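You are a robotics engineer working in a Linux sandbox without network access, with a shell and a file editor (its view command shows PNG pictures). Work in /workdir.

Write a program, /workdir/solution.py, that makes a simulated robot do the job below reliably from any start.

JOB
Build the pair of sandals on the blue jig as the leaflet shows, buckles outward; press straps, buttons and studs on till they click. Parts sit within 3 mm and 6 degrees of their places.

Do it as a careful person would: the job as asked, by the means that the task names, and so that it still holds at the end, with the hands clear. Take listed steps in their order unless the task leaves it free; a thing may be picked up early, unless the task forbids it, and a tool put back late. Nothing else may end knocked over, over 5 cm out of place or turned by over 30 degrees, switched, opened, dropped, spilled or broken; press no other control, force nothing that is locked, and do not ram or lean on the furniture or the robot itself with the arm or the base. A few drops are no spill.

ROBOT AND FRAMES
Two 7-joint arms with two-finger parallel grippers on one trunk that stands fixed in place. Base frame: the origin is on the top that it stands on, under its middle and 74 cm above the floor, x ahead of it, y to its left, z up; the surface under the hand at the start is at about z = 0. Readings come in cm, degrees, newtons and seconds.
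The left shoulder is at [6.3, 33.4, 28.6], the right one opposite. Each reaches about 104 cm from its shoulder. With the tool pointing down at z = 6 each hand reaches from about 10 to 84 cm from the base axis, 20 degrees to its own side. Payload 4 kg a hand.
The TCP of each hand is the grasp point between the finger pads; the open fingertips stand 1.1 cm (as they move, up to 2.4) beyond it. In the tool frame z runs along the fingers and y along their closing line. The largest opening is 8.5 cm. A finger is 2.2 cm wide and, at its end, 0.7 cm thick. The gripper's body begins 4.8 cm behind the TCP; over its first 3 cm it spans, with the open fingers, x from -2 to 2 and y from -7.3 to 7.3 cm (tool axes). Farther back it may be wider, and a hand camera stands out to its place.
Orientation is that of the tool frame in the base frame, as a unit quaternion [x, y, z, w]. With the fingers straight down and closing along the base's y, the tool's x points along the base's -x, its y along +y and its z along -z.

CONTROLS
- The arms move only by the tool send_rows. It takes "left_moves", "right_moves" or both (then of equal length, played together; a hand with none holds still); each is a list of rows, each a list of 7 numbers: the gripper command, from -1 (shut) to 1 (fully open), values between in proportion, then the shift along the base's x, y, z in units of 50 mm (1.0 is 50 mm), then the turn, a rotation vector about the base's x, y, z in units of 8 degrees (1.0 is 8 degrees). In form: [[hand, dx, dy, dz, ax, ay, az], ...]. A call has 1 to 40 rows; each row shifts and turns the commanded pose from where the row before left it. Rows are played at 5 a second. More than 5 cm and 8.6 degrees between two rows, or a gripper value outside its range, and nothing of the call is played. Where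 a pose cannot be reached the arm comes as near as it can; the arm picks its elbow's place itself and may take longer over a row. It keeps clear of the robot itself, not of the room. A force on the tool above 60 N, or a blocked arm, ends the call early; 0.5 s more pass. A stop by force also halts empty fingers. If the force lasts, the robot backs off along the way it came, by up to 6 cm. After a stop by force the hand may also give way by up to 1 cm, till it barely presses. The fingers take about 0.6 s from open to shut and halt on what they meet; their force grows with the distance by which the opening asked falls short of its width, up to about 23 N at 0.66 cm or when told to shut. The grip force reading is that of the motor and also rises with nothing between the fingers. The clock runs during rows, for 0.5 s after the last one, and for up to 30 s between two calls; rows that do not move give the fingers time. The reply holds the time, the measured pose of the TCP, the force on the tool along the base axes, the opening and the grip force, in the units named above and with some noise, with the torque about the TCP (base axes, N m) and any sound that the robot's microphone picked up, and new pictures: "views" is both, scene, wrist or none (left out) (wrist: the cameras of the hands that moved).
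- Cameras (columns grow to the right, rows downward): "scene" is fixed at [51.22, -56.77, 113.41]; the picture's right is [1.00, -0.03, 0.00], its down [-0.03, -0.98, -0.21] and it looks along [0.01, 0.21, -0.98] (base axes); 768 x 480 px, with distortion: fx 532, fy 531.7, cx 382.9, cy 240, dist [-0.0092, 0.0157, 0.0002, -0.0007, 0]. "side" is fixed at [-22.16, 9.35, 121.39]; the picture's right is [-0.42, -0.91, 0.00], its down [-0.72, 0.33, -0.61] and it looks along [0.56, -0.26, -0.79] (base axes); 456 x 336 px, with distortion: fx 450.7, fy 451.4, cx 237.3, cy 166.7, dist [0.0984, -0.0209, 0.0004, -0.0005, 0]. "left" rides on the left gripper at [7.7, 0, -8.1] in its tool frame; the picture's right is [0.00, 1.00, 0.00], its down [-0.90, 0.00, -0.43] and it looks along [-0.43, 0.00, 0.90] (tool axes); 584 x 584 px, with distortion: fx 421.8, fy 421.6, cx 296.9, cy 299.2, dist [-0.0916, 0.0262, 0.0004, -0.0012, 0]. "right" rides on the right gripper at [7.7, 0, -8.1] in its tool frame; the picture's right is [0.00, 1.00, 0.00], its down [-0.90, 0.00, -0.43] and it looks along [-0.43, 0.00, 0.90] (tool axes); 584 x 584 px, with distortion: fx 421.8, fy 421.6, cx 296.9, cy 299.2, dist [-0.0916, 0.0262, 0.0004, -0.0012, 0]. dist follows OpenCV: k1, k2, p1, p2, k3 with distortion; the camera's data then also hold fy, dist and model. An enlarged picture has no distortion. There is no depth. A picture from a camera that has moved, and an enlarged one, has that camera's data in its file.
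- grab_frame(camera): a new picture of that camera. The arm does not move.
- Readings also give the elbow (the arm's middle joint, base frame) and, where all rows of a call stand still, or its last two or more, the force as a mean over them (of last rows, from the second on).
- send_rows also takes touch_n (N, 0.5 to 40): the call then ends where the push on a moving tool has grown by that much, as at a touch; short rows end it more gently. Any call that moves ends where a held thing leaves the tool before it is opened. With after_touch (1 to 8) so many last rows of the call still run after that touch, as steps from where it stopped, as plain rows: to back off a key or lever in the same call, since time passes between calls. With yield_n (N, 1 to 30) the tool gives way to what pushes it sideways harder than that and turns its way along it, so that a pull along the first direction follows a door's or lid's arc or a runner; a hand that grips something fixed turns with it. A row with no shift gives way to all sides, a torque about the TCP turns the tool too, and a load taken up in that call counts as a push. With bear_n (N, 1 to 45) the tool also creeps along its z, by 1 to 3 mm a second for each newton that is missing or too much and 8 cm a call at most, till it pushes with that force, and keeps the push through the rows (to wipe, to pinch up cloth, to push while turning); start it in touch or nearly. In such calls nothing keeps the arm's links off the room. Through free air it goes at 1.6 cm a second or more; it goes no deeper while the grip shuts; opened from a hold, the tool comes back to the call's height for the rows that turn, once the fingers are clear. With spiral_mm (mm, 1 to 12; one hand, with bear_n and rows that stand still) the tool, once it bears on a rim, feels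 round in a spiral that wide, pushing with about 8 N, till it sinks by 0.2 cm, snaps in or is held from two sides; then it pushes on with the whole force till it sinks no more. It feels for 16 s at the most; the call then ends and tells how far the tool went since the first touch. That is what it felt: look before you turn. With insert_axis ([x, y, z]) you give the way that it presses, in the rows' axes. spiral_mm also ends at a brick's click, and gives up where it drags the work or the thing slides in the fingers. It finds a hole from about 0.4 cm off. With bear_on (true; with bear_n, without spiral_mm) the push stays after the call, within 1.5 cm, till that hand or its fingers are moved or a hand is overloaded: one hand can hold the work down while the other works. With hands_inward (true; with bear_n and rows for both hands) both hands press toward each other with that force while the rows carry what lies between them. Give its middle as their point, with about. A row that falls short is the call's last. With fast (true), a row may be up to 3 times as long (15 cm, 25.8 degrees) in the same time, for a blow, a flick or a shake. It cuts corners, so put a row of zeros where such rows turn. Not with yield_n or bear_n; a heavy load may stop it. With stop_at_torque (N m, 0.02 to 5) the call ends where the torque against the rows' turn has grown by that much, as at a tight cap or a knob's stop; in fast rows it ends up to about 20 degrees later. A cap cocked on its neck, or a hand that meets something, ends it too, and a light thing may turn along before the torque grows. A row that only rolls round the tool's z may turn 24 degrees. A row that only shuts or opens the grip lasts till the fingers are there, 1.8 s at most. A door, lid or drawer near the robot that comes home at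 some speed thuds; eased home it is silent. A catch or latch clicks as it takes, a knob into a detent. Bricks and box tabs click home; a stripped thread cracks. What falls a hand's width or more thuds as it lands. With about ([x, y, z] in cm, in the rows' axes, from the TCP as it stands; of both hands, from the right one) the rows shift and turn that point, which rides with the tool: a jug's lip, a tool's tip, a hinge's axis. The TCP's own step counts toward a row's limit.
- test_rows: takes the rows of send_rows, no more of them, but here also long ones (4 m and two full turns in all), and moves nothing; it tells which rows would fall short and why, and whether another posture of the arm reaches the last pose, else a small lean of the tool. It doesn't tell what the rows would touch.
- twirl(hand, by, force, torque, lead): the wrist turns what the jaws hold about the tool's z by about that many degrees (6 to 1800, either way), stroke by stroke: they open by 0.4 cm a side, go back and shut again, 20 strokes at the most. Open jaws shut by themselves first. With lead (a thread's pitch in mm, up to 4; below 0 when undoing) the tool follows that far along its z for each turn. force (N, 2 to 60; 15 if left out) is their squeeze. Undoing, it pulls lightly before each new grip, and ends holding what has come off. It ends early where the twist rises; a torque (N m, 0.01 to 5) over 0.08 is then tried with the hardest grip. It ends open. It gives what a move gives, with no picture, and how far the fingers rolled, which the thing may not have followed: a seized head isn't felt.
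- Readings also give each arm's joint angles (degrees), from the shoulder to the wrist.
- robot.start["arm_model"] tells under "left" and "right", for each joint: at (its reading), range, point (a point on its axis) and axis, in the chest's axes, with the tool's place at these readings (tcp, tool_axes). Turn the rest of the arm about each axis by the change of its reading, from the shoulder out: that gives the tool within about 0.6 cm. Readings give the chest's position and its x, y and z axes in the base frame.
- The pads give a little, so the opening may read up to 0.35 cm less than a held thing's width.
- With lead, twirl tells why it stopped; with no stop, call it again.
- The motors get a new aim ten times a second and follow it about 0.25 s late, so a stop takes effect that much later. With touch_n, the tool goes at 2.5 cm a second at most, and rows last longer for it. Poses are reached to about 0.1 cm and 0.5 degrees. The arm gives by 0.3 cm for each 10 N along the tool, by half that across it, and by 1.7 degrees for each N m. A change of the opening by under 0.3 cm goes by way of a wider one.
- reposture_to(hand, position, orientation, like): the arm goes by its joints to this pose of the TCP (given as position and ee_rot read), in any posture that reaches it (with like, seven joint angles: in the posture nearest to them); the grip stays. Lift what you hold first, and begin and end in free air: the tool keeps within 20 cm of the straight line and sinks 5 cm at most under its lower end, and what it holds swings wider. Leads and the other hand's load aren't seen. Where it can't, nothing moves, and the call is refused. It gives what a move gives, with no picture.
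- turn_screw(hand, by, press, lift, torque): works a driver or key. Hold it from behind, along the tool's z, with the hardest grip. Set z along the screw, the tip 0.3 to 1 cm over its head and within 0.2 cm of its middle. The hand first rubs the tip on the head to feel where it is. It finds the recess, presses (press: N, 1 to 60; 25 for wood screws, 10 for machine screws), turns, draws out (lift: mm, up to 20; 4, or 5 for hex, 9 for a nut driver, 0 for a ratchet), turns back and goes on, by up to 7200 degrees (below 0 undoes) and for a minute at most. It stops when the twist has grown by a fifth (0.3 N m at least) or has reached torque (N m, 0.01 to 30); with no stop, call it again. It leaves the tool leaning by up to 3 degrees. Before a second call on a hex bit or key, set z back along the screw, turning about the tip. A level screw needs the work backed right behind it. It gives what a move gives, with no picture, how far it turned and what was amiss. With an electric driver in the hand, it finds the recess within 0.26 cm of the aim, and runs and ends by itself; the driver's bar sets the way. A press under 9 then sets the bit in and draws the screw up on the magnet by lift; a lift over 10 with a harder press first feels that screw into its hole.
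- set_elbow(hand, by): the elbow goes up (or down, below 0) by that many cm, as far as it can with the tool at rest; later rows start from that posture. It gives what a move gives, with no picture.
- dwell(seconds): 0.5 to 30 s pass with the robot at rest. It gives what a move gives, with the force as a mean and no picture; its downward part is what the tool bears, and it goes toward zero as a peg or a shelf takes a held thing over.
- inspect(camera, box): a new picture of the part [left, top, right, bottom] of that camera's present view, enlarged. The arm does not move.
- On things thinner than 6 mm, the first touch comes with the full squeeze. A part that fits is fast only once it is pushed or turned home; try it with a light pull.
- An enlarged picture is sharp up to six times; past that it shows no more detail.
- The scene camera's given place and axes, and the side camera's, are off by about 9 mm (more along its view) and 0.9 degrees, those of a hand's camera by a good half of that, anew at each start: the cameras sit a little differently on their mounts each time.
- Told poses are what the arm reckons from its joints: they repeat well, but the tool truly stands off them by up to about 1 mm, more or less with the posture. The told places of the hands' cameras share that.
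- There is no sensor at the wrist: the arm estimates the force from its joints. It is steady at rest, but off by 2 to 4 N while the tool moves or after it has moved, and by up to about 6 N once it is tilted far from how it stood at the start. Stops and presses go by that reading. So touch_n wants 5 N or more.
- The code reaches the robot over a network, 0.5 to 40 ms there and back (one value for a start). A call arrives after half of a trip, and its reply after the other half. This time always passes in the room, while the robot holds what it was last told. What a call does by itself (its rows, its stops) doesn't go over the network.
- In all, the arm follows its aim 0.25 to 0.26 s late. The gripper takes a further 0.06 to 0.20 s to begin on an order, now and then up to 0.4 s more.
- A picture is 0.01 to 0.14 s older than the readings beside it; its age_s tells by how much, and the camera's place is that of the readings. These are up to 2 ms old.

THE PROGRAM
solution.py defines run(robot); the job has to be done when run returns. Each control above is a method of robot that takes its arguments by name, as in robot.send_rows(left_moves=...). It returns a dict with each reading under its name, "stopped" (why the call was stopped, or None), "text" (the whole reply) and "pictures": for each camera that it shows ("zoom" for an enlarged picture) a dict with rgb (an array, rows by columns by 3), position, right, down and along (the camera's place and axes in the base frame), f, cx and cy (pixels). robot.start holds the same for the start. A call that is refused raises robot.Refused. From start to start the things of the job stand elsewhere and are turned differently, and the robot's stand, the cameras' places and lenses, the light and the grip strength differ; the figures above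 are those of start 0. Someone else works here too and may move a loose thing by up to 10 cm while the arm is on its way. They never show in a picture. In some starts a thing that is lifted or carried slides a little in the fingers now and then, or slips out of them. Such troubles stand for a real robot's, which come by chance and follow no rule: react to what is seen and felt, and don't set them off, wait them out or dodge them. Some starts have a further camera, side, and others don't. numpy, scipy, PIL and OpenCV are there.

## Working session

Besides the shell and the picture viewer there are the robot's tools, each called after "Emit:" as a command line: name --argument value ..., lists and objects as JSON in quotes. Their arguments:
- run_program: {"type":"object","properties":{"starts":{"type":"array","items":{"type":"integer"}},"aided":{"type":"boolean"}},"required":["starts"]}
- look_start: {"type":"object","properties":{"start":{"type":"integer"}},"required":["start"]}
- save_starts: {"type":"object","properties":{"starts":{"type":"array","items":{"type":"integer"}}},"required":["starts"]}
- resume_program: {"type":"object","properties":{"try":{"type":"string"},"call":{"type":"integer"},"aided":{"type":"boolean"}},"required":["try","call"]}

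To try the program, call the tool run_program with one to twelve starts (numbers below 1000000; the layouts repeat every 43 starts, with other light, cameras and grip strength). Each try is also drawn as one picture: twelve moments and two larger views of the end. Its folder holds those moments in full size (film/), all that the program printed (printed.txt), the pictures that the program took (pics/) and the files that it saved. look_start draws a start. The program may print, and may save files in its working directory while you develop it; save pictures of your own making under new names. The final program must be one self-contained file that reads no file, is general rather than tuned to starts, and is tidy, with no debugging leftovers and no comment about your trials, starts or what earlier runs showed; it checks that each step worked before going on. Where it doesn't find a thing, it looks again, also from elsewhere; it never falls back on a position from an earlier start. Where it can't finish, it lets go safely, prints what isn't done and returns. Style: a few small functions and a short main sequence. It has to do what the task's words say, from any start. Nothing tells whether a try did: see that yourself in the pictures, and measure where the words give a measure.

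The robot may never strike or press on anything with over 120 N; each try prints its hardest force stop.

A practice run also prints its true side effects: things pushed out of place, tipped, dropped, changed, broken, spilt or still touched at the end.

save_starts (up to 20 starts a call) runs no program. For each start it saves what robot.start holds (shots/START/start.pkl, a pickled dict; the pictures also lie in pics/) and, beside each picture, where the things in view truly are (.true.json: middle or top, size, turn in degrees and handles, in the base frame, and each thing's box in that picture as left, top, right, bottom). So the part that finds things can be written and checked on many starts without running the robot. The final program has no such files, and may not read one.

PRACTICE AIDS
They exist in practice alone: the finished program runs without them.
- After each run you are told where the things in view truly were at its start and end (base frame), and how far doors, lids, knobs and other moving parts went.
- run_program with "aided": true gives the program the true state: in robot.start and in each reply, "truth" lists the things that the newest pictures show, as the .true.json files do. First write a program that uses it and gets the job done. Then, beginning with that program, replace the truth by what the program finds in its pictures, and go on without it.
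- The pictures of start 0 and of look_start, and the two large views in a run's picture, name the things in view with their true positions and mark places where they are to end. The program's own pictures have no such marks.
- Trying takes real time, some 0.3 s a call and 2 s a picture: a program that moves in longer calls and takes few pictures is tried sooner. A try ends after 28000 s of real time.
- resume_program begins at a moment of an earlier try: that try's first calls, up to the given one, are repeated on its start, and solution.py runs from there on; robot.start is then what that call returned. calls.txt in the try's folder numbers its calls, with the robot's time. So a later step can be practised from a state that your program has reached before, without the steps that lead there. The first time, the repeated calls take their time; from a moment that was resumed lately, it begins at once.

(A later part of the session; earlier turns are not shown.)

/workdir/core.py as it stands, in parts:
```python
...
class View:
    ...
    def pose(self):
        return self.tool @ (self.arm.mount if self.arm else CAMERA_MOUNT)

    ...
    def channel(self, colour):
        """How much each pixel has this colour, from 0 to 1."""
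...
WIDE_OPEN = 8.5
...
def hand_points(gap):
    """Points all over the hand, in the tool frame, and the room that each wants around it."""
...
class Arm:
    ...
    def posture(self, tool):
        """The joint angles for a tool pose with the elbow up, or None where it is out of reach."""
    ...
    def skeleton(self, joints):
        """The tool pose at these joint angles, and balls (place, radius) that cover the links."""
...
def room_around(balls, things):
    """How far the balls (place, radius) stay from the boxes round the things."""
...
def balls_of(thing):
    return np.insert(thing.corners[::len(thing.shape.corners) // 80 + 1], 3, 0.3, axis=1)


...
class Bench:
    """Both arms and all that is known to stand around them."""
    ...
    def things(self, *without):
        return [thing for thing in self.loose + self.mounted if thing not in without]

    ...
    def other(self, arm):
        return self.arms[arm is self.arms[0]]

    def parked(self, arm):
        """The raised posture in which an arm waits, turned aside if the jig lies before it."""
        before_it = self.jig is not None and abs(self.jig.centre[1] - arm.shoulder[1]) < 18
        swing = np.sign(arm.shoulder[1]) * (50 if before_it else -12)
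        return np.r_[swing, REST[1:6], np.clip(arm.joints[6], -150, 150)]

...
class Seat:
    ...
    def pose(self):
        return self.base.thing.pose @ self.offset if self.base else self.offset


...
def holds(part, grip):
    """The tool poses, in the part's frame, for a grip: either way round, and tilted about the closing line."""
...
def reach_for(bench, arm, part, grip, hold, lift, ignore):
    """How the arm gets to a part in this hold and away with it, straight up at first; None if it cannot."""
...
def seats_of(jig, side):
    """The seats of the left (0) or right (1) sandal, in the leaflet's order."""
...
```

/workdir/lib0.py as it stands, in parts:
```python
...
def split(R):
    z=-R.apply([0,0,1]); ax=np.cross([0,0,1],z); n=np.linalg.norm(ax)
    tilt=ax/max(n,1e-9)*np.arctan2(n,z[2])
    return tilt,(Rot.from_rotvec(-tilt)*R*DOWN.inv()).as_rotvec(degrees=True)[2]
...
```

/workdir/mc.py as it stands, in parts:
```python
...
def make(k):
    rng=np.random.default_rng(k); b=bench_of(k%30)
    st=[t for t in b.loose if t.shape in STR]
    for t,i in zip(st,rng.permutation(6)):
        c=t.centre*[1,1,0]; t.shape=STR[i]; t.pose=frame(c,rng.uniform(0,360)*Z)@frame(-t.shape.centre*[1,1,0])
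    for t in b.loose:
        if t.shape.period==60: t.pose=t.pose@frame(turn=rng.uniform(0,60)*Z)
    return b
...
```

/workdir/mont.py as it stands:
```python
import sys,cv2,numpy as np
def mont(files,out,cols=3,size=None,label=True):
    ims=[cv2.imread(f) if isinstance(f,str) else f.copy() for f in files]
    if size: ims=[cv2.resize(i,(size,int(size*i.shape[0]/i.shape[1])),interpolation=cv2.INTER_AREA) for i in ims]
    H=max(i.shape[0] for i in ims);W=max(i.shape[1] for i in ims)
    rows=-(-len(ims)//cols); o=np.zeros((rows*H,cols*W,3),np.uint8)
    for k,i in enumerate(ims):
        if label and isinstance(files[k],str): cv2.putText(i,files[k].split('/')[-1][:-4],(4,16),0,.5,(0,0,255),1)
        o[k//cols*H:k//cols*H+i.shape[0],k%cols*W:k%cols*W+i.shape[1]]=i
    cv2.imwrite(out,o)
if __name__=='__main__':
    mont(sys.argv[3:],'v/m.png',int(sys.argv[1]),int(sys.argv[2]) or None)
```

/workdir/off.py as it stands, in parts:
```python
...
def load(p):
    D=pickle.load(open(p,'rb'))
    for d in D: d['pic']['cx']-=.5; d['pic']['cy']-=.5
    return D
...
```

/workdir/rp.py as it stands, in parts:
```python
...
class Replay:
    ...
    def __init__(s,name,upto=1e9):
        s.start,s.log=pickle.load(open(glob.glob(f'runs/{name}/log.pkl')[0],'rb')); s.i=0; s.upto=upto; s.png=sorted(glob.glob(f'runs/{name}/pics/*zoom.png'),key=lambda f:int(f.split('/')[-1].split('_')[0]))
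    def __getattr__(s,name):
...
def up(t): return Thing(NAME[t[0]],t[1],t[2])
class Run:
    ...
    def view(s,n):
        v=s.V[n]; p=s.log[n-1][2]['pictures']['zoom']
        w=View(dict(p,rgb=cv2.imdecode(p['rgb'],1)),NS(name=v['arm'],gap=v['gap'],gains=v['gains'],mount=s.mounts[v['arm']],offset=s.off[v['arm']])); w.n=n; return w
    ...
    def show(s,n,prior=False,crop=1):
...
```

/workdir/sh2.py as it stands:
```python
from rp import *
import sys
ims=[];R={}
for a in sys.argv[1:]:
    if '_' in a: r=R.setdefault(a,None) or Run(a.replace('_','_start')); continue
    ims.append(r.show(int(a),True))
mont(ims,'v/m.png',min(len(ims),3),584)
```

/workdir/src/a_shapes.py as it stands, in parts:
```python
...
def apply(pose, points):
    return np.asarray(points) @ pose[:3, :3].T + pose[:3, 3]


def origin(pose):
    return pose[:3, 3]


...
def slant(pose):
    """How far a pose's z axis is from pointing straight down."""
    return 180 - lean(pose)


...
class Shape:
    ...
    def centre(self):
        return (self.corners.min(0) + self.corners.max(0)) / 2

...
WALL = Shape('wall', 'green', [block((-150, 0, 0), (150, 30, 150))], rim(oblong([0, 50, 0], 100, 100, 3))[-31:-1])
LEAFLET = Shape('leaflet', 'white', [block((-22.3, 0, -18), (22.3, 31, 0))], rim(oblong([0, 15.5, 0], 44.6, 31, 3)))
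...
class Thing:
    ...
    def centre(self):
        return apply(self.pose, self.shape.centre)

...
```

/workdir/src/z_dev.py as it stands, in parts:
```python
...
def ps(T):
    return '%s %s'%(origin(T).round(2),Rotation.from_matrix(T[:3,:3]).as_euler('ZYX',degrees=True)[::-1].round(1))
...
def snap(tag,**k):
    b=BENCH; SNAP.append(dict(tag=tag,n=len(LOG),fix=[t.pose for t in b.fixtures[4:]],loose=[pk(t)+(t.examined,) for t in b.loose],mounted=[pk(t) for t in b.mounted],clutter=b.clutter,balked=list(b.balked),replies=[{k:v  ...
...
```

Emit:
run_program --starts '[0,3,6,7]'

```text
start 0: the program ran to its end; ended at 390 s after 215 calls; force stops 0; side effects: none; picture: runs/015_start0/film.png
truly, at the start (base frame, cm): left sandal sole middle [41.5, -47.1, 1.2], turned 93.0 degrees; left footbed middle [23.8, -14.3, 2.0], turned -54.0 degrees; heel cushion middle [34.6, -26.9, 0.6], turned -97.0 degrees; large flower middle [36.6, 3.8, 2.0], turned -80.0 degrees; small flower middle [35.5, 9.7, 2.0], turned -80.0 degrees; right sandal sole middle [65.5, -42.3, 1.2], turned -49.0 degrees; right footbed middle [74.5, -47.0, 2.0], turned -42.0 degrees; heel cushion middle [68.6, -64.7, 0.6], turned -92.0 degrees; large flower middle [89.8, -37.2, 2.0], turned -7.0 degrees; small flower middle [95.7, -37.9, 2.0], turned -7.0 degrees; left toe strap middle [55.4, -5.5, 3.1], turned -25.0 degrees; left middle strap middle [38.5, -12.6, 3.4], turned -146.0 degrees; left heel strap middle [29.7, -31.1, 2.6], turned 54.0 degrees; flower button middle [49.2, 11.6, 0.6], turned -67.0 degrees; strap stud middle [73.8, -20.3, 0.6], turned 17.0 degrees; right toe strap middle [55.7, -58.7, 3.1], turned -50.0 degrees
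truly, at the end (base frame, cm): left sandal sole middle [49.4, -23.2, 2.2], turned -45.0 degrees; left footbed middle [23.8, -14.3, 2.0], turned -54.0 degrees; heel cushion middle [45.3, -27.4, 2.7], turned -86.0 degrees; large flower middle [36.6, 3.8, 2.0], turned -80.0 degrees; small flower middle [35.5, 9.7, 2.0], turned -80.0 degrees; right sandal sole middle [58.1, -31.9, 2.2], turned -45.0 degrees; right footbed middle [74.5, -47.0, 2.0], turned -42.0 degrees; heel cushion middle [68.0, -48.7, 0.6], turned -84.0 degrees; large flower middle [89.8, -37.2, 2.0], turned -7.0 degrees; small flower middle [95.7, -37.9, 2.0], turned -7.0 degrees; left toe strap middle [55.4, -5.5, 3.1], turned -25.0 degrees; left middle strap middle [38.5, -12.6, 3.4], turned -146.0 degrees; left heel strap middle [29.7, -31.1, 2.6], turned 54.0 degrees; flower button middle [49.2, 11.6, 0.6], turned -67.0 degrees; strap stud middle [73.8, -20.3, 0.6], turned 17.0 degrees; right toe strap middle [55.7, -58.7, 3.1], turned -50.0 degrees
Setback: neither hand can bring the heel cushion to its place.
Setback: neither hand can bring the heel cushion to its place.
Setback: neither hand can bring the heel cushion to its place.
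Setback: neither hand can bring the heel cushion to its place.
Setback: neither hand can bring the heel cushion to its place.
Setback: neither hand can bring the heel cushion to its place.
Setback: neither hand can bring the heel cushion to its place.
Not done, since a step failed again and again. Still to be mounted: heel cushion, left footbed, right footbed, left heel strap, right heel strap, left middle strap, right middle strap, left toe strap, right toe strap, large flower, large flower, small flower, small flower, yellow button, green button, yellow stud, green stud.
END sim 390 real 681 cpu 65 pics 90

start 3: the program ran to its end; ended at 1022 s after 549 calls; force stops 0; side effects: none; picture: runs/015_start3/film.png
truly, at the start (base frame, cm): left sandal sole middle [28.1, -12.3, 1.2], turned -89.0 degrees; left footbed middle [31.1, -3.8, 2.0], turned -90.0 degrees; heel cushion middle [57.3, 9.4, 0.6], turned 7.0 degrees; large flower middle [46.6, -0.5, 2.0], turned -89.0 degrees; small flower middle [46.5, 5.5, 2.0], turned -89.0 degrees; right sandal sole middle [29.9, -52.1, 1.2], turned -106.0 degrees; right footbed middle [26.3, -63.2, 2.0], turned -92.0 degrees; heel cushion middle [53.1, -21.6, 0.6], turned 173.0 degrees; large flower middle [40.0, -67.2, 2.0], turned -70.0 degrees; small flower middle [42.1, -72.8, 2.0], turned -70.0 degrees; left toe strap middle [65.2, -8.2, 3.1], turned -157.0 degrees; left middle strap middle [50.9, -14.2, 3.4], turned 75.0 degrees; left heel strap middle [13.6, -7.4, 2.6], turned -126.0 degrees; flower button middle [43.8, -7.7, 0.6], turned 112.0 degrees; strap stud middle [37.5, 5.8, 0.6], turned 122.0 degrees; right toe strap middle [50.2, -71.4, 3.1], turned 56.0 degrees
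truly, at the end (base frame, cm): left sandal sole middle [33.5, -26.3, 2.2], turned -90.0 degrees; left footbed middle [33.5, -26.3, 3.0], turned -91.0 degrees; heel cushion middle [27.6, -38.7, 2.7], turned 41.0 degrees; large flower middle [37.6, -26.3, 6.4], turned -150.0 degrees; small flower middle [37.6, -26.4, 6.9], turned -90.0 degrees; right sandal sole middle [33.5, -38.7, 2.2], turned -90.0 degrees; right footbed middle [33.5, -38.7, 3.0], turned -90.0 degrees; heel cushion middle [27.6, -26.3, 2.7], turned 139.0 degrees; large flower middle [37.6, -38.6, 6.4], turned -29.0 degrees; small flower middle [37.7, -38.7, 6.9], turned -29.0 degrees; left toe strap middle [37.6, -26.5, 4.7], turned 90.0 degrees; left middle strap middle [32.8, -26.2, 5.0], turned -90.0 degrees; left heel strap middle [27.2, -26.2, 4.2], turned -90.0 degrees; flower button middle [37.6, -26.3, 7.8], turned 81.0 degrees; strap stud middle [32.8, -26.3, 8.3], turned 64.0 degrees; right toe strap middle [37.6, -38.8, 4.7], turned -89.0 degrees
Both sandals are built.
END sim 1022 real 1522 cpu 81 pics 172

start 6: the program ran to its end; ended at 286 s after 134 calls; force stops 0; side effects: none; picture: runs/015_start6/film.png
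truly, at the start (base frame, cm): left sandal sole middle [30.6, 7.8, 1.2], turned 98.0 degrees; left footbed middle [19.5, 18.0, 2.0], turned -89.0 degrees; heel cushion middle [9.1, -4.5, 0.6], turned 52.0 degrees; large flower middle [58.2, 8.3, 2.0], turned -70.0 degrees; small flower middle [56.2, 13.9, 2.0], turned -70.0 degrees; right sandal sole middle [10.3, -19.9, 1.2], turned -112.0 degrees; right footbed middle [30.9, -42.0, 2.0], turned -92.0 degrees; heel cushion middle [42.0, -34.3, 0.6], turned -64.0 degrees; large flower middle [48.3, -44.0, 2.0], turned -113.0 degrees; small flower middle [46.0, -49.5, 2.0], turned -113.0 degrees; left toe strap middle [64.3, 23.7, 3.1], turned -90.0 degrees; left middle strap middle [36.1, 19.2, 3.4], turned -130.0 degrees; left heel strap middle [22.9, 28.2, 2.6], turned 90.0 degrees; flower button middle [52.2, -2.9, 0.6], turned -80.0 degrees; strap stud middle [51.4, -25.7, 0.6], turned -171.0 degrees; right toe strap middle [37.8, -52.9, 3.1], turned -59.0 degrees
truly, at the end (base frame, cm): left sandal sole middle [33.6, -6.3, 2.2], turned -90.0 degrees; left footbed middle [19.5, 18.0, 2.0], turned -89.0 degrees; heel cushion middle [9.1, -4.5, 0.6], turned 52.0 degrees; large flower middle [58.2, 8.3, 2.0], turned -70.0 degrees; small flower middle [56.2, 13.9, 2.0], turned -70.0 degrees; right sandal sole middle [4.0, -22.3, 1.2], turned -119.0 degrees; right footbed middle [30.9, -42.0, 2.0], turned -92.0 degrees; heel cushion middle [42.0, -34.3, 0.6], turned -64.0 degrees; large flower middle [48.3, -44.0, 2.0], turned -113.0 degrees; small flower middle [46.0, -49.5, 2.0], turned -113.0 degrees; left toe strap middle [64.3, 23.7, 3.1], turned -90.0 degrees; left middle strap middle [36.1, 19.2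, 3.4], turned -130.0 degrees; left heel strap middle [22.9, 28.2, 2.6], turned 90.0 degrees; flower button middle [52.2, -2.9, 0.6], turned -80.0 degrees; strap stud middle [51.4, -25.7, 0.6], turned -171.0 degrees; right toe strap middle [37.8, -52.9, 3.1], turned -59.0 degrees
Setback: the right arm has no free way.
Setback: the right arm has no free way.
Setback: the right arm has no free way.
Setback: the right arm has no free way.
Setback: neither hand can bring the right sole to its place.
Setback: the right arm has no free way.
Setback: neither hand can bring the right sole to its place.
Not done, since a step failed again and again. Still to be mounted: right sole, heel cushion, heel cushion, left footbed, right footbed, left heel strap, right heel strap, left middle strap, right middle strap, left toe strap, right toe strap, large flower, large flower, small flower, small flower, yellow button, green button, yellow stud, green stud.
END sim 286 real 524 cpu 80 pics 56

start 7: the program ran to its end; ended at 1399 s after 710 calls; force stops 0; side effects: none; picture: runs/015_start7/film.png
truly, at the start (base frame, cm): left sandal sole middle [19.4, -13.4, 1.2], turned -42.0 degrees; left footbed middle [20.0, 1.7, 2.0], turned -48.0 degrees; heel cushion middle [40.6, 2.7, 0.6], turned -73.0 degrees; large flower middle [32.3, 14.4, 2.0], turned -50.0 degrees; small flower middle [28.4, 18.9, 2.0], turned -50.0 degrees; right sandal sole middle [33.3, -44.7, 1.2], turned 79.0 degrees; right footbed middle [65.7, -38.0, 2.0], turned -40.0 degrees; heel cushion middle [51.5, -0.2, 0.6], turned -92.0 degrees; large flower middle [77.2, -29.2, 2.0], turned -44.0 degrees; small flower middle [81.5, -33.4, 2.0], turned -44.0 degrees; left toe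 strap middle [40.5, 25.1, 3.1], turned 106.0 degrees; left middle strap middle [10.5, 3.5, 3.4], turned 54.0 degrees; left heel strap middle [18.6, 17.0, 2.6], turned 176.0 degrees; flower button middle [33.8, -2.6, 0.6], turned 0.0 degrees; strap stud middle [28.0, -28.1, 0.6], turned -129.0 degrees; right toe strap middle [86.5, -12.4, 3.1], turned 23.0 degrees
truly, at the end (base frame, cm): left sandal sole middle [38.9, -12.6, 2.2], turned -44.0 degrees; left footbed middle [38.9, -12.5, 3.0], turned -44.0 degrees; heel cushion middle [43.4, -25.4, 2.7], turned -116.0 degrees; large flower middle [32.3, 14.4, 2.0], turned -50.0 degrees; small flower middle [28.4, 18.9, 2.0], turned -50.0 degrees; right sandal sole middle [47.5, -21.3, 2.2], turned -45.0 degrees; right footbed middle [47.5, -21.2, 3.0], turned -45.0 degrees; heel cushion middle [34.8, -16.8, 2.7], turned -76.0 degrees; large flower middle [77.2, -29.2, 2.0], turned -44.0 degrees; small flower middle [81.5, -33.4, 2.0], turned -44.0 degrees; left toe strap middle [40.5, 25.1, 3.1], turned 106.0 degrees; left middle strap middle [14.7, 21.9, 0.9], turned 140.0 degrees; left heel strap middle [34.3, -17.0, 4.2], turned -45.0 degrees; flower button middle [33.8, -2.6, 0.6], turned 0.0 degrees; strap stud middle [28.0, -28.1, 0.6], turned -129.0 degrees; right toe strap middle [86.5, -12.4, 3.1], turned 23.0 degrees
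Setback: the left middle strap is nowhere to be seen.
Setback: the left middle strap is nowhere to be seen.
Setback: the left middle strap is nowhere to be seen.
Setback: the left middle strap is nowhere to be seen.
Setback: the left middle strap is nowhere to be seen.
Setback: the left middle strap is nowhere to be seen.
Setback: the left middle strap is nowhere to be seen.
Not done, since a step failed again and again. Still to be mounted: left middle strap, left toe strap, right toe strap, large flower, large flower, small flower, small flower, yellow button, green button, yellow stud, green stud.
END sim 1400 real 2114 cpu 372 pics 304
```

```bash
cd /workdir; cat > lg.sh <<'E'
# sh lg.sh run 'pattern' before after max [all]
if [ -n "$6" ]; then F='XXXX'; else F='^   #'; fi
grep -vE "$F" runs/$(echo $1 | sed 's/_/_start/')/log.txt | sed -E 's/ +/ /g; s/\[ /[/g; s/ \]/]/g; s/\[-?0\. -?0\. (-?[0-9.]+)\]/y\1/g' | grep -B${3:-0} -A${4:-0} -m${5:-99} -E "$2" | cut -c1-150
E
sh lg.sh 015_3 'INS|HOME|Setb|^!'; sh lg.sh 015_3 'PLAN left toe' 2 5; ls runs/015_start3/pics | tail -3
```

```text
 INS right sole OK #61 [-0.02 -0.01] -0.02/0
 HOME #69 right sole [0.06 -0.11 -0.08] [-0.2 -0.8 0.3] dz -0.02 sup 0.87
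--
 INS left sole OK #86 [-0.01 -0.01] 0.02/2
 HOME #94 left sole [0.02 -0.02 -0.03] [-0.1 -0. 0.2] dz -0.01 sup 0.94
--
 INS heel cushion OK #110 [-0.02 0.01] -0.06/1
 HOME #118 heel cushion [-0.04 -0.06 -0.01] [-2. 0.4 -0.6] dz 0.02 sup 1.00
--
 INS heel cushion OK #134 [0.01 -0.04] 0.00/2
 HOME #143 heel cushion [-0.06 -0.03 -0.1] [-2.6 1. -0.2] dz -0.05 sup 1.00
--
 INS left footbed OK #160 [0.01 -0.02] 0.02/1
 HOME #168 left footbed [-0.04 -0.03 0.02] [-0.1 1.4 -0.5] dz 0.09 sup 0.87
--
 INS right footbed OK #185 [0.06 -0.07] 0.07/5
 HOME #193 right footbed [0. -0.07 -0.06] [-0.2 -2.4 0.3] dz 0.05 sup 0.81
--
 INS right heel strap OK #209 [-0.02 0.04] -0.03/2<snap>
--
 INS left heel strap OK #231 [-0. 0.01] -0.01/3<snap>
--
 INS left middle strap OK #252 [0.01 -0.] 0.04/3 -0.02/3<snap> -0.03/3
--
 INS right middle strap OK #276 [-0.03 -0.03] 0.00/4<snap>
--
 INS left toe strap MISS #297 [0.04 -0.03] 0.02/3 -0.07/5<snap> -0.05/5<pop>
--
 INS left toe strap OK #304 [-0. 0.04] 0.22/2<snap>
--
 INS right toe strap OK #344 [-0.02 -0.] -0.08/4<snap>
--
 INS large flower OK #365 [-0.01 -0.02] -0.01/3
 HOME #373 large flower [0.02 -0. 0.02] [-0.5 -0.1 0.] dz 0.03 sup 0.99
--
 INS large flower OK #389 [0. 0.04] 0.01/3
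 HOME #397 large flower [-0.03 0.04 0.11] [-0. 0.1 0.] dz 0.11 sup 0.99
--
 INS small flower OK #413 [-0. 0.05] 0.03/2
 HOME #421 small flower [0.01 -0.11 0.12] [-0.6 0.5 0.] dz 0.13 sup 0.97
--
 INS small flower OK #456 [-0. 0.02] 0.01/1
 HOME #464 small flower [0.04 -0.06 0.06] [0.3 -0.3 0.] dz 0.07 sup 0.94
--
 INS yellow button OK #480 [-0.03 -0.] 0.02/3<snap>
--
 INS green button OK #501 [-0.02 -0.04] 0.00/4<snap>
--
 INS green stud OK #522 [-0.02 0.03] -0.01/4<snap>
--
 INS yellow stud OK #543 [-0.01 0.03] 0.04/2<snap>
 see #283 #285 left toe strap (0.87) -> left toe strap [65.17 -8.23 0.] y23.3 0.97 cpu 0.6
 fit #283 face_buckle left toe strap [-0.04 0. -0.] y0.1 0.97
PLAN left toe strap [65.17 -8.23 0.] y23.3 0.97 right tilt 10 cost 254 68 home cpu 1.3
 fit #288 pick_up left toe strap [-0.04 -0.02 0.] y0.2 0.99
 load #291 [0.05 -0.29 0.] y0. 0.89
 load #295 y0. y0. 0.99
 load #297 y0. y0. 0.79
 fit #297 aim_at left sole [-0.12 0.11 0.03] y0.5 0.90
594_zoom.png
596_zoom.json
596_zoom.png
```

```bash
cd /workdir && grep -E "FAIL|hops" mc.txt | cut -c1-200; tail -1 mc.txt; head -1 mc.txt
```

```text
9 142s right footbed hops 3; large flower hops 3
15 30s FAIL left sole [ 21.7 -32.6] [-17.03  -7.45] neither hand can bring the lef
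23 60s right footbed hops 3
27 17s FAIL right footbed [ 29.4 -51.8] [31.8  -4.35] the right arm has no free way
28 16s FAIL left middle strap [  2.7  -44.54] [ 36.07 -28.33] the right arm has no free way
32 23s FAIL right heel strap [ 95.61 -37.08] [36.38 23.18] neither hand can bring the rig
39 174s right footbed hops 3; large flower hops 3
43 219s left toe strap hops 3
44 10s FAIL right toe strap [ 10.94 -40.98] [ 38.98 -23.56] neither hand can bring the rig
45 14s FAIL left sole [ 21.7 -32.6] [-17.03  -7.45] neither hand can bring the lef
53 43s right footbed hops 3
57 24s FAIL right footbed [ 29.4 -51.8] [31.8  -4.35] the right arm has no free way
58 22s FAIL right middle strap [  2.7  -44.54] [ 36.07 -28.33] the right arm has no free way
62 23s FAIL right heel strap [ 95.61 -37.08] [36.38 23.18] neither hand can bring the rig
69 133s right footbed hops 3; large flower hops 3
74 16s FAIL right toe strap [ 10.94 -40.98] [ 38.98 -23.56] neither hand can bring the rig
75 21s FAIL left sole [ 21.7 -32.6] [-17.03  -7.45] neither hand can bring the lef
83 94s right footbed hops 3
87 24s FAIL right footbed [ 29.4 -51.8] [31.8  -4.35] the right arm has no free way
88 17s FAIL left heel strap [  2.7  -44.54] [ 36.07 -28.33] neither hand can bring the lef
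89 16s 
89.83373531140738 3.520211930410479 3.4811626798351902
```

```bash
cd /workdir && sed -i 's/min(len(ims),3),584/min(len(ims),4),400/' sh2.py; sh lg.sh 015_7 'Setb' 5 3 3 | head -50;  sh lg.sh 015_7 'see' | tail -22 | head -12; python3 sh2.py 015_3 283 285
```

```text
 see #42 #44 large flower (0.39) -> large flower [47.94 -21.38 0.68] [93. 16. -78.2] 0.34 cpu 4.8
 see #46 #48 left sole (1.00) -> left sole [19.44 -13.32 -0.] y-42.9 0.84 cpu 0.3
PLAN left sole [19.44 -13.32 -0.] y-42.9 0.84 left tilt 0 cost 8 4 home cpu 0.3
 fit #51 pick_up left sole [-0.01 -0.04 -0.] y-0. 0.96
 load #54 [-0.01 0.01 -0.] y-0.4 0.95
Setback: the left sole slipped out of the fingers.
 see #59 #61 left sole (0.95) -> left sole [18.29 -12.99 -0.] y-59. 0.82 cpu 0.2
PLAN left sole [18.29 -12.99 -0.] y-59. 0.82 left tilt 0 cost 5 4 home cpu 0.3
 fit #64 pick_up left sole [-0.02 -0.07 0.] y-0.1 0.96
--
 HOME #165 heel cushion [0.04 -0.02 -0.1] [-1.9 -2.6 -1.1] dz -0.04 sup 1.00
 see #167 #169 left footbed (0.95) -> left footbed [20.14 1.67 1.7] y-48.9 0.92 cpu 0.4
PLAN left footbed [20.14 1.67 1.7] y-48.9 0.92 right tilt 0 cost 127 9 home cpu 0.3
 fit #172 pick_up left footbed [-0.01 0.02 0.] y0. 0.97
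 load #175 [0.01 0.06 0.] y-0.7 0.98
Setback: the left footbed slipped out of the fingers.
 see #180 #182 left footbed (0.98) -> left footbed [19.82 1.25 1.7] y-50.7 0.94 cpu 0.3
PLAN left footbed [19.82 1.25 1.7] y-50.7 0.94 right tilt 0 cost 149 9 home cpu 0.2
 fit #185 pick_up left footbed [0.02 -0.02 0.] y0.1 0.96
--
 see #293 #295 left middle strap (0.83) -> left middle strap [10.58 3.58 0.] y53.4 0.98 cpu 0.6
 fit #293 face_buckle left middle strap [-0.02 0.01 0.] y-0.1 0.99
PLAN left middle strap [10.58 3.58 0.] y-126.6 0.98 right tilt 0 cost 106 20 RELAY [47.09 -44.02 -0.] y45. cpu 2.2
 fit #298 pick_up left middle strap [-0. 0.03 -0.] y-0.1 0.99
 load #301 [0.04 0.03 -0.] y0.5 0.97
Setback: the left middle strap slipped out of the fingers.
 see #306 #308 left middle strap (0.97) -> left middle strap [10.58 3.71 0.02] y-126.2 0.00 cpu 0.2
 see #312 #314 left heel strap (0.33) -> left middle strap [16.89 24.53 0.92] [89.5 11. -40.3] 0.50 cpu 12.2
 see #316 #318 left toe strap (0.75) -> left toe strap [40.58 25.22 -0.] y105.8 0.93 cpu 0.5
Setback: the left middle strap is nowhere to be seen.
 see #499 #501 right heel strap (0.34) -> left middle strap [16.63 24.73 0.5] [-80.6 -12.8 141.6] 0.45 cpu 11.9
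 see #515 #517 right heel strap (0.35) -> left middle strap [16.73 24.61 0.86] [88.1 11.4 -39.7] 0.46 cpu 10.5
Setback: the left middle strap is nowhere to be seen.
 see #531 #533 right heel strap (0.44) -> left middle strap [16.74 24.6 0.88] [88.2 11.2 -39.6] 0.45 cpu 10.1
 see #547 #549 right heel strap (0.33) -> left middle strap [16.83 24.57 1.03] [89.6 10.8 -40.1] 0.49 cpu 8.2
Setback: the left middle strap is nowhere to be seen.
 see #563 #565 right heel strap (0.33) -> left middle strap [16.78 24.56 0.92] [88.3 10.5 -40.9] 0.46 cpu 8.7
 see #579 #581 right heel strap (0.41) -> left middle strap [16.69 24.69 0.65] [-83. -12.4 141.2] 0.43 cpu 10.5
Setback: the left middle strap is nowhere to be seen.
 see #595 #597 right heel strap (0.40) -> left middle strap [16.81 24.57 0.99] [89.4 11. -40.1] 0.50 cpu 10.1
 see #611 #613 right heel strap (0.33) -> left middle strap [16.82 24.58 1.] [89.3 10.9 -40.] 0.48 cpu 8.6
```

View /workdir/v/m.png

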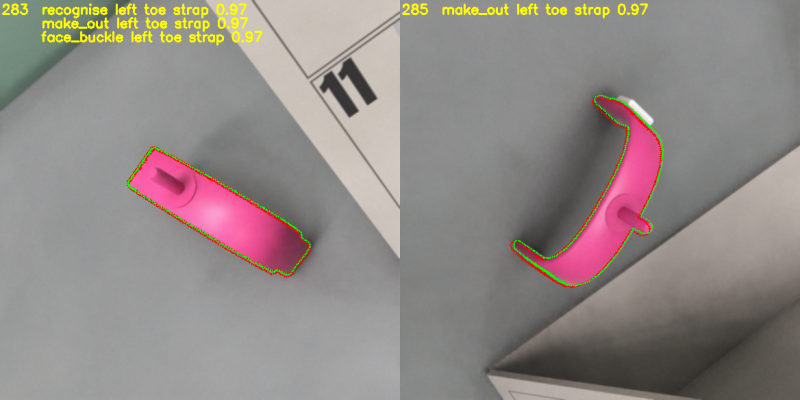

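```bash
cd /workdir && sh lg.sh 015_0 'Setb' 6 3 2;  echo; sh lg.sh 015_6 'Setb' 4 2 3; python3 sh2.py 015_7 312 314 515 517 499 501 595 597
```

```text
 HOME #117 heel cushion [-0. -0.09 -0.1] [-1.6 -0.7 -1.3] dz -0.07 sup 0.98
 see #119 #121 heel cushion (1.00) -> yellow stud [73.82 -20.33 -0.] y4.8 1.00 cpu 0.1
 see #123 #125 heel cushion (0.82) -> heel cushion [68.62 -64.73 -0.] y5.5 1.00 cpu 0.1
PLAN heel cushion [68.62 -64.73 -0.] y5.5 1.0 right tilt 0 cost 15 14 home cpu 0.6
 fit #129 pick_up heel cushion [-0. 0.03 -0.] y-1.4 1.00
 load #132 [-0.03 0. -0.] y-0. 1.00
Setback: the heel cushion slipped out of the fingers.
 see #138 #140 heel cushion (1.00) -> heel cushion [57.17 -38.59 0.] y-12.4 0.00 cpu 0.1
 see #144 #146 yellow stud (0.61) -> yellow stud [68.11 -48.63 0.] y12.6 0.38 cpu 3.0
 see #148 #150 yellow button (0.53) -> yellow stud [18.28 -16.61 0.9] [70.7 -16.3 -56.7] 0.53 cpu 2.8
 see #152 #154 yellow button (1.00) -> yellow button [49.19 11.62 -0.] y-3.5 1.00 cpu 0.1
 see #168 #170 heel cushion (0.68) -> heel cushion [68.03 -48.67 -0.04] y-3.3 0.97 cpu 2.3
Setback: neither hand can bring the heel cushion to its place.
 see #172 #174 heel cushion (0.97) -> heel cushion [68.03 -48.68 -0.] y-0.3 0.99 cpu 0.1
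Setback: neither hand can bring the heel cushion to its place.
 see #176 #178 heel cushion (0.99) -> heel cushion [68.04 -48.67 -0.04] y3.6 0.99 cpu 1.9

 HOME #73 left sole [-0.06 0.03 -0.01] [-0.1 0.1 -0.2] dz 0.01 sup 0.91
 see #75 #77 right sole (1.00) -> right sole [10.26 -19.81 -0.] y-112.4 0.83 cpu 0.3
PLAN right sole [10.26 -19.81 -0.] y-112.4 0.83 left tilt 10 cost 89 55 home cpu 0.2
 fit #81 pick_up right sole [-0.13 -0.2 0.] y-1.4 0.05
Setback: the right sole is no longer where it was.
 see #86 #89 right sole (0.83) -> right sole [4.04 -22.2 0.] y-118.5 0.80 cpu 0.4
PLAN right sole [4.04 -22.2 0.] y-118.5 0.8 right tilt 30 cost 389 161 RELAY [31.34 7.58 -0.] y-90. cpu 0.8
Setback: the right arm has no free way.
 see #91 #93 right sole (0.80) -> right sole [4.14 -22.21 -0.] y-118.8 0.84 cpu 0.5
PLAN right sole [4.14 -22.21 -0.] y-118.8 0.84 right tilt 30 cost 401 161 RELAY [31.34 7.58 -0.] y-90. cpu 0.8
Setback: the right arm has no free way.
 see #95 #97 right sole (0.84) -> right sole [4.08 -22.19 -0.] y-118.8 0.87 cpu 0.4
PLAN right sole [4.08 -22.19 -0.] y-118.8 0.87 right tilt 30 cost 389 161 RELAY [31.34 7.58 -0.] y-90. cpu 0.8
```

View /workdir/v/m.png

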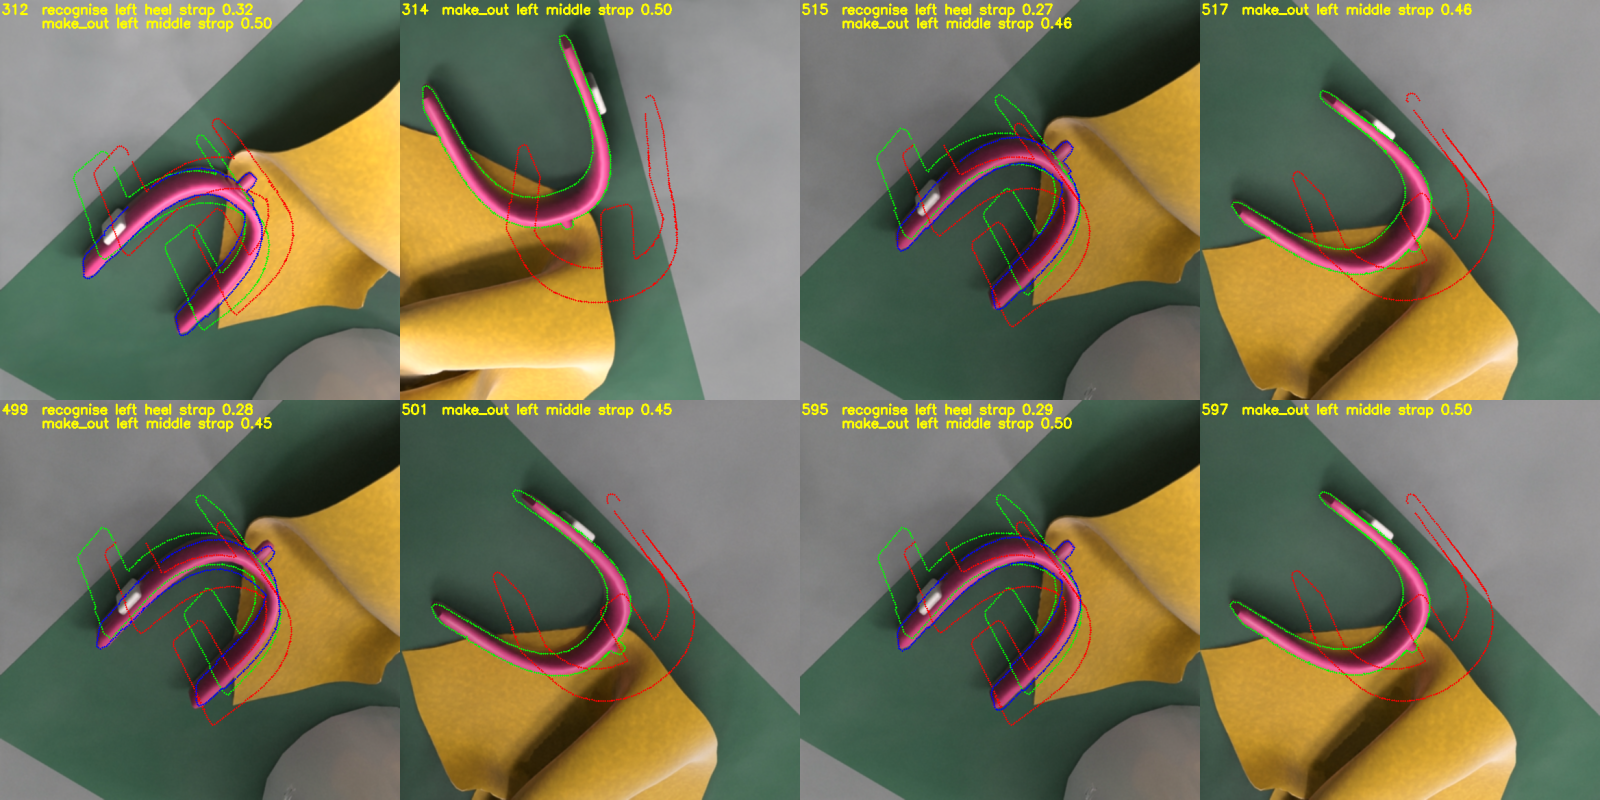

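```bash
cd /workdir && cat > sn.py <<'E'
from rp import *
def restore(name,k=-1,n=None):
    d='runs/'+name.replace('_','_start'); SN=pickle.load(open(d+'/snap.pkl','rb')); s=SN[k] if n is None else [x for x in SN if x['n']>=n][0]
    class R: Refused=KeyError; start=pickle.load(open(d+'/log.pkl','rb'))[0]
    b=Bench(R); b.fixtures+=[Thing(sh,p) for sh,p in zip((WALL,WALL,LEAFLET),s['fix'])]
    b.loose=[replace(up(t),examined=t[3]) for t in s['loose']]; b.mounted=[up(t) for t in s['mounted']]; b.jig=b.mounted[0]; b.clutter=s['clutter']; b.balked=s['balked']
    for a,r in zip(b.arms,s['replies']): a.reply=r
    part=b.loose[s['part']]; seats=seats_of(b.jig,0)+seats_of(b.jig,1)
    for st in seats:
        if st.base.thing: st.thing=next((t for t in b.mounted if t.shape is st.shape and norm(origin(t.pose-st.pose))<1.5),None)
    seat=min((x for x in seats if x.shape is part.shape and x.base.thing),key=lambda x:norm(origin(x.pose-s['seat'])))
    return b,part,seat
E
python3 - <<'E'
from sn import *
b,part,seat=restore('015_0')
print([(t.shape.name,t.centre.round(1).tolist(),round(t.support,2),round(room_around(balls_of(part),[t]),1)) for t in b.things(part) if norm(t.centre-part.centre)<12])
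E
python3 sh2.py 015_0 172 174 015_6 86 89
```

```text
[('right footbed', [74.6, -47.0, 2.0], 0.91, np.float64(0.3)), ('heel cushion', [73.4, -44.6, 0.6], 0.29, np.float64(3.8)), ('yellow button', [71.2, -51.6, 0.6], 0.53, np.float64(2.2))]
```

View /workdir/v/m.png

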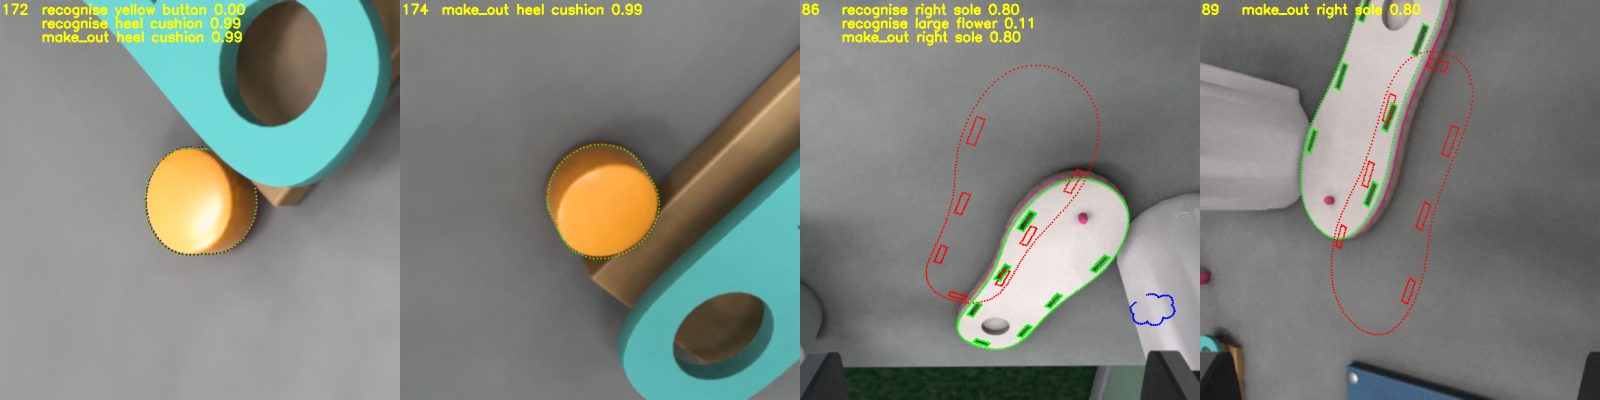

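```bash
cd /workdir && cat > why.py <<'E'
from sn import *
import mc
def parts_of(b,arm,q,gap=WIDE_OPEN,load=None,ignore=()):
    tool,links=arm.skeleton(q); hand=hand_points(round(gap,1)); hand=np.c_[apply(tool,hand[:,:3]),hand[:,3]]
    if load: hand=np.vstack([hand,balls_of(Thing(load.shape,tool@load.pose))])
    balls=np.vstack([hand,links[12:]]); o=b.other(arm); idle=o.skeleton(b.parked(o))[1]
    r=[(room_around(hand,[t]),'h-'+t.shape.name) for t in b.fixtures]+[(room_around(links[12:],[t]),'l-'+t.shape.name) for t in b.fixtures]+[(room_around(balls+[0,0,.3,0],[t]),t.shape.name) for t in b.things(*ignore)]
    r+=[((cdist(balls[:,:3],idle[:,:3])-idle[:,3]-balls[:,3:]).min(),'idle'),(cdist(hand[:,:3],links[:12,:3]).min()-5.5,'self'),(balls[balls[:,3]>.5,2].min()-.8,'table')]
    return '%.1f %s'%min(r)
def why(b,part):
    print(part.shape.name,ps(part.pose)); out=[]
    for arm in b.arms:
      for grip in part.shape.grips:
        for hold in holds(part,grip):
            low=part.pose@hold; q=arm.posture(low)
            if q is not None: out.append('%s g%d t%d %s%s'%(arm.name[0],grip.angle,slant(low)+.5,parts_of(b,arm,q,grip.width+1.2,ignore=[part]),' OK' if reach_for(b,arm,part,grip,hold,1.8,[part]) else ''))
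    out.sort(key=lambda s:-float(s.split()[3])); print('  ',len(out),'; '.join(out[:8]))
if __name__=='__main__':
    b,part,seat=restore('015_6'); print(b.robot.start['arm_model']['left']['range']); why(b,part)
    for k,nm in ((15,'left sole'),(32,'right heel strap'),(44,'right toe strap'),(88,'left heel strap'),(27,'right footbed'),(28,'left middle strap'),(9,'right footbed'),(23,'right footbed')):
        b=mc.make(k); print(k,b.jig.centre,end=' '); why(b,[t for t in b.loose if t.shape.name==nm][0])
E
python3 why.py
```

```text
[[-175.0, 175.0], [-126.0, 126.0], [-175.0, 175.0], [2.0, 145.0], [-175.0, 175.0], [-117.0, 117.0], [-175.0, 175.0]]
right sole [  4.1  -22.27  -0.07] [  -0.     0.  -118.9]
   40 r g0 t30 3.3 table OK; r g0 t30 2.2 large flower OK; l g0 t42 1.3 l-camera pole OK; l g0 t42 0.5 l-camera pole OK; l g0 t42 0.5 table OK; l g0 t42 0.5 table OK; r g0 t42 0.5 table OK; r g0 t42 0.5 table OK
15 [ 28.5  -50.01   0.5 ] left sole [ 21.7  -32.61   0.  ] [  0.   0. -81.]
   40 l g0 t0 -0.1 jig; l g0 t10 -0.2 jig; l g0 t20 -0.3 jig; l g0 t30 -0.3 jig; l g0 t42 -0.3 jig; l g0 t20 -0.3 jig; l g0 t30 -0.3 jig; l g0 t42 -0.3 jig
32 [ 53.68 -27.57   0.5 ] right heel strap [ 95.87 -35.87   0.  ] [  0.    0.  -11.9]
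   6 r g-90 t42 4.4 small flower OK; r g-90 t42 4.4 small flower OK; r g-110 t42 4.4 large flower OK; r g-110 t42 4.4 table OK; r g-70 t42 3.2 h-wall OK; r g-70 t42 2.8 large flower OK
44 [34.75 -2.    0.5 ] right toe strap [ 10.94 -40.98   0.  ] [   0.    0. -116.]
   81 l g40 t30 -1.0 idle; l g40 t30 -1.0 idle; r g20 t42 -1.8 l-wall; l g60 t42 -1.9 idle; l g60 t42 -1.9 idle; l g60 t30 -2.6 idle; l g60 t30 -2.6 idle; l g60 t20 -2.7 idle
88 [30.   -7.49  0.5 ] left heel strap [  1.61 -43.97   0.  ] [ 0.   0.  62.2]
   46 l g70 t30 -3.0 idle; l g70 t30 -3.0 idle; l g70 t42 -3.2 idle; l g70 t42 -3.2 idle; l g0 t42 -3.9 l-camera pole; l g0 t42 -3.9 l-camera pole; r g50 t30 -4.3 l-wall; l g180 t42 -4.5 l-camera pole
27 [ 34.  -20.    0.5] right footbed [ 29.38 -51.72   1.7 ] [  0.   0. -83.]
   10 r g0 t0 3.7 right sole OK; r g0 t0 3.7 right sole OK; r g0 t10 3.6 right sole OK; r g0 t20 3.6 right sole OK; r g0 t10 3.6 right sole OK; r g0 t20 3.6 right sole OK; r g0 t30 3.5 right sole OK; r g0 t30 3.5 right sole OK
28 [30.   -7.49  0.5 ] left middle strap [  2.7  -44.54   0.  ] [  0.    0.  -44.6]
   68 r g-40 t42 1.8 h-wall OK; l g-20 t30 -2.9 idle; l g-20 t30 -2.9 idle; l g-20 t42 -3.0 idle; l g-20 t42 -3.0 idle; l g0 t42 -4.1 idle; l g0 t42 -4.1 idle; l g0 t42 -4.2 idle
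9 [ 22.5  -38.75   0.5 ] right footbed [ 21.89 -66.02   1.7 ] [  0.   0. -87.]
   18 r g0 t0 1.8 right sole OK; r g0 t0 1.8 right sole OK; r g0 t10 1.7 right sole OK; r g0 t10 1.7 right sole OK; r g0 t10 1.7 right sole OK; r g0 t10 1.7 right sole OK; r g0 t20 1.6 right sole OK; r g0 t20 1.6 right sole OK
23 [ 28.75 -31.5    0.5 ] right footbed [ 26.28 -63.53   1.7 ] [  0.   0. -78.]
   18 r g0 t10 3.3 right sole OK; r g0 t20 3.3 right sole OK; r g0 t30 3.3 right sole OK; r g0 t10 3.3 right sole OK; r g0 t20 3.3 right sole OK; r g0 t30 3.3 right sole OK; r g0 t0 3.2 right sole OK; r g0 t10 3.2 right sole OK
```

```bash
cd /workdir && python3 - <<'E'
from rp import *
r=Run('015_start0'); ims=[]
for n in (144,146,172,174):
    ims.append(r.show(n))
for n in (144,146,172,174):
    v=r.view(n); h,s,val=cv2.split(cv2.cvtColor(v.rgb,cv2.COLOR_RGB2HSV)); ims.append((np.dstack([v.channel('amber')*0,np.clip(s*val*1.5,0,1)*(v.channel('amber')>.1),v.channel('amber')])*255).astype(np.uint8))
mont(ims,'v/m.png',4,360)
E
```

```text
(no output)
```

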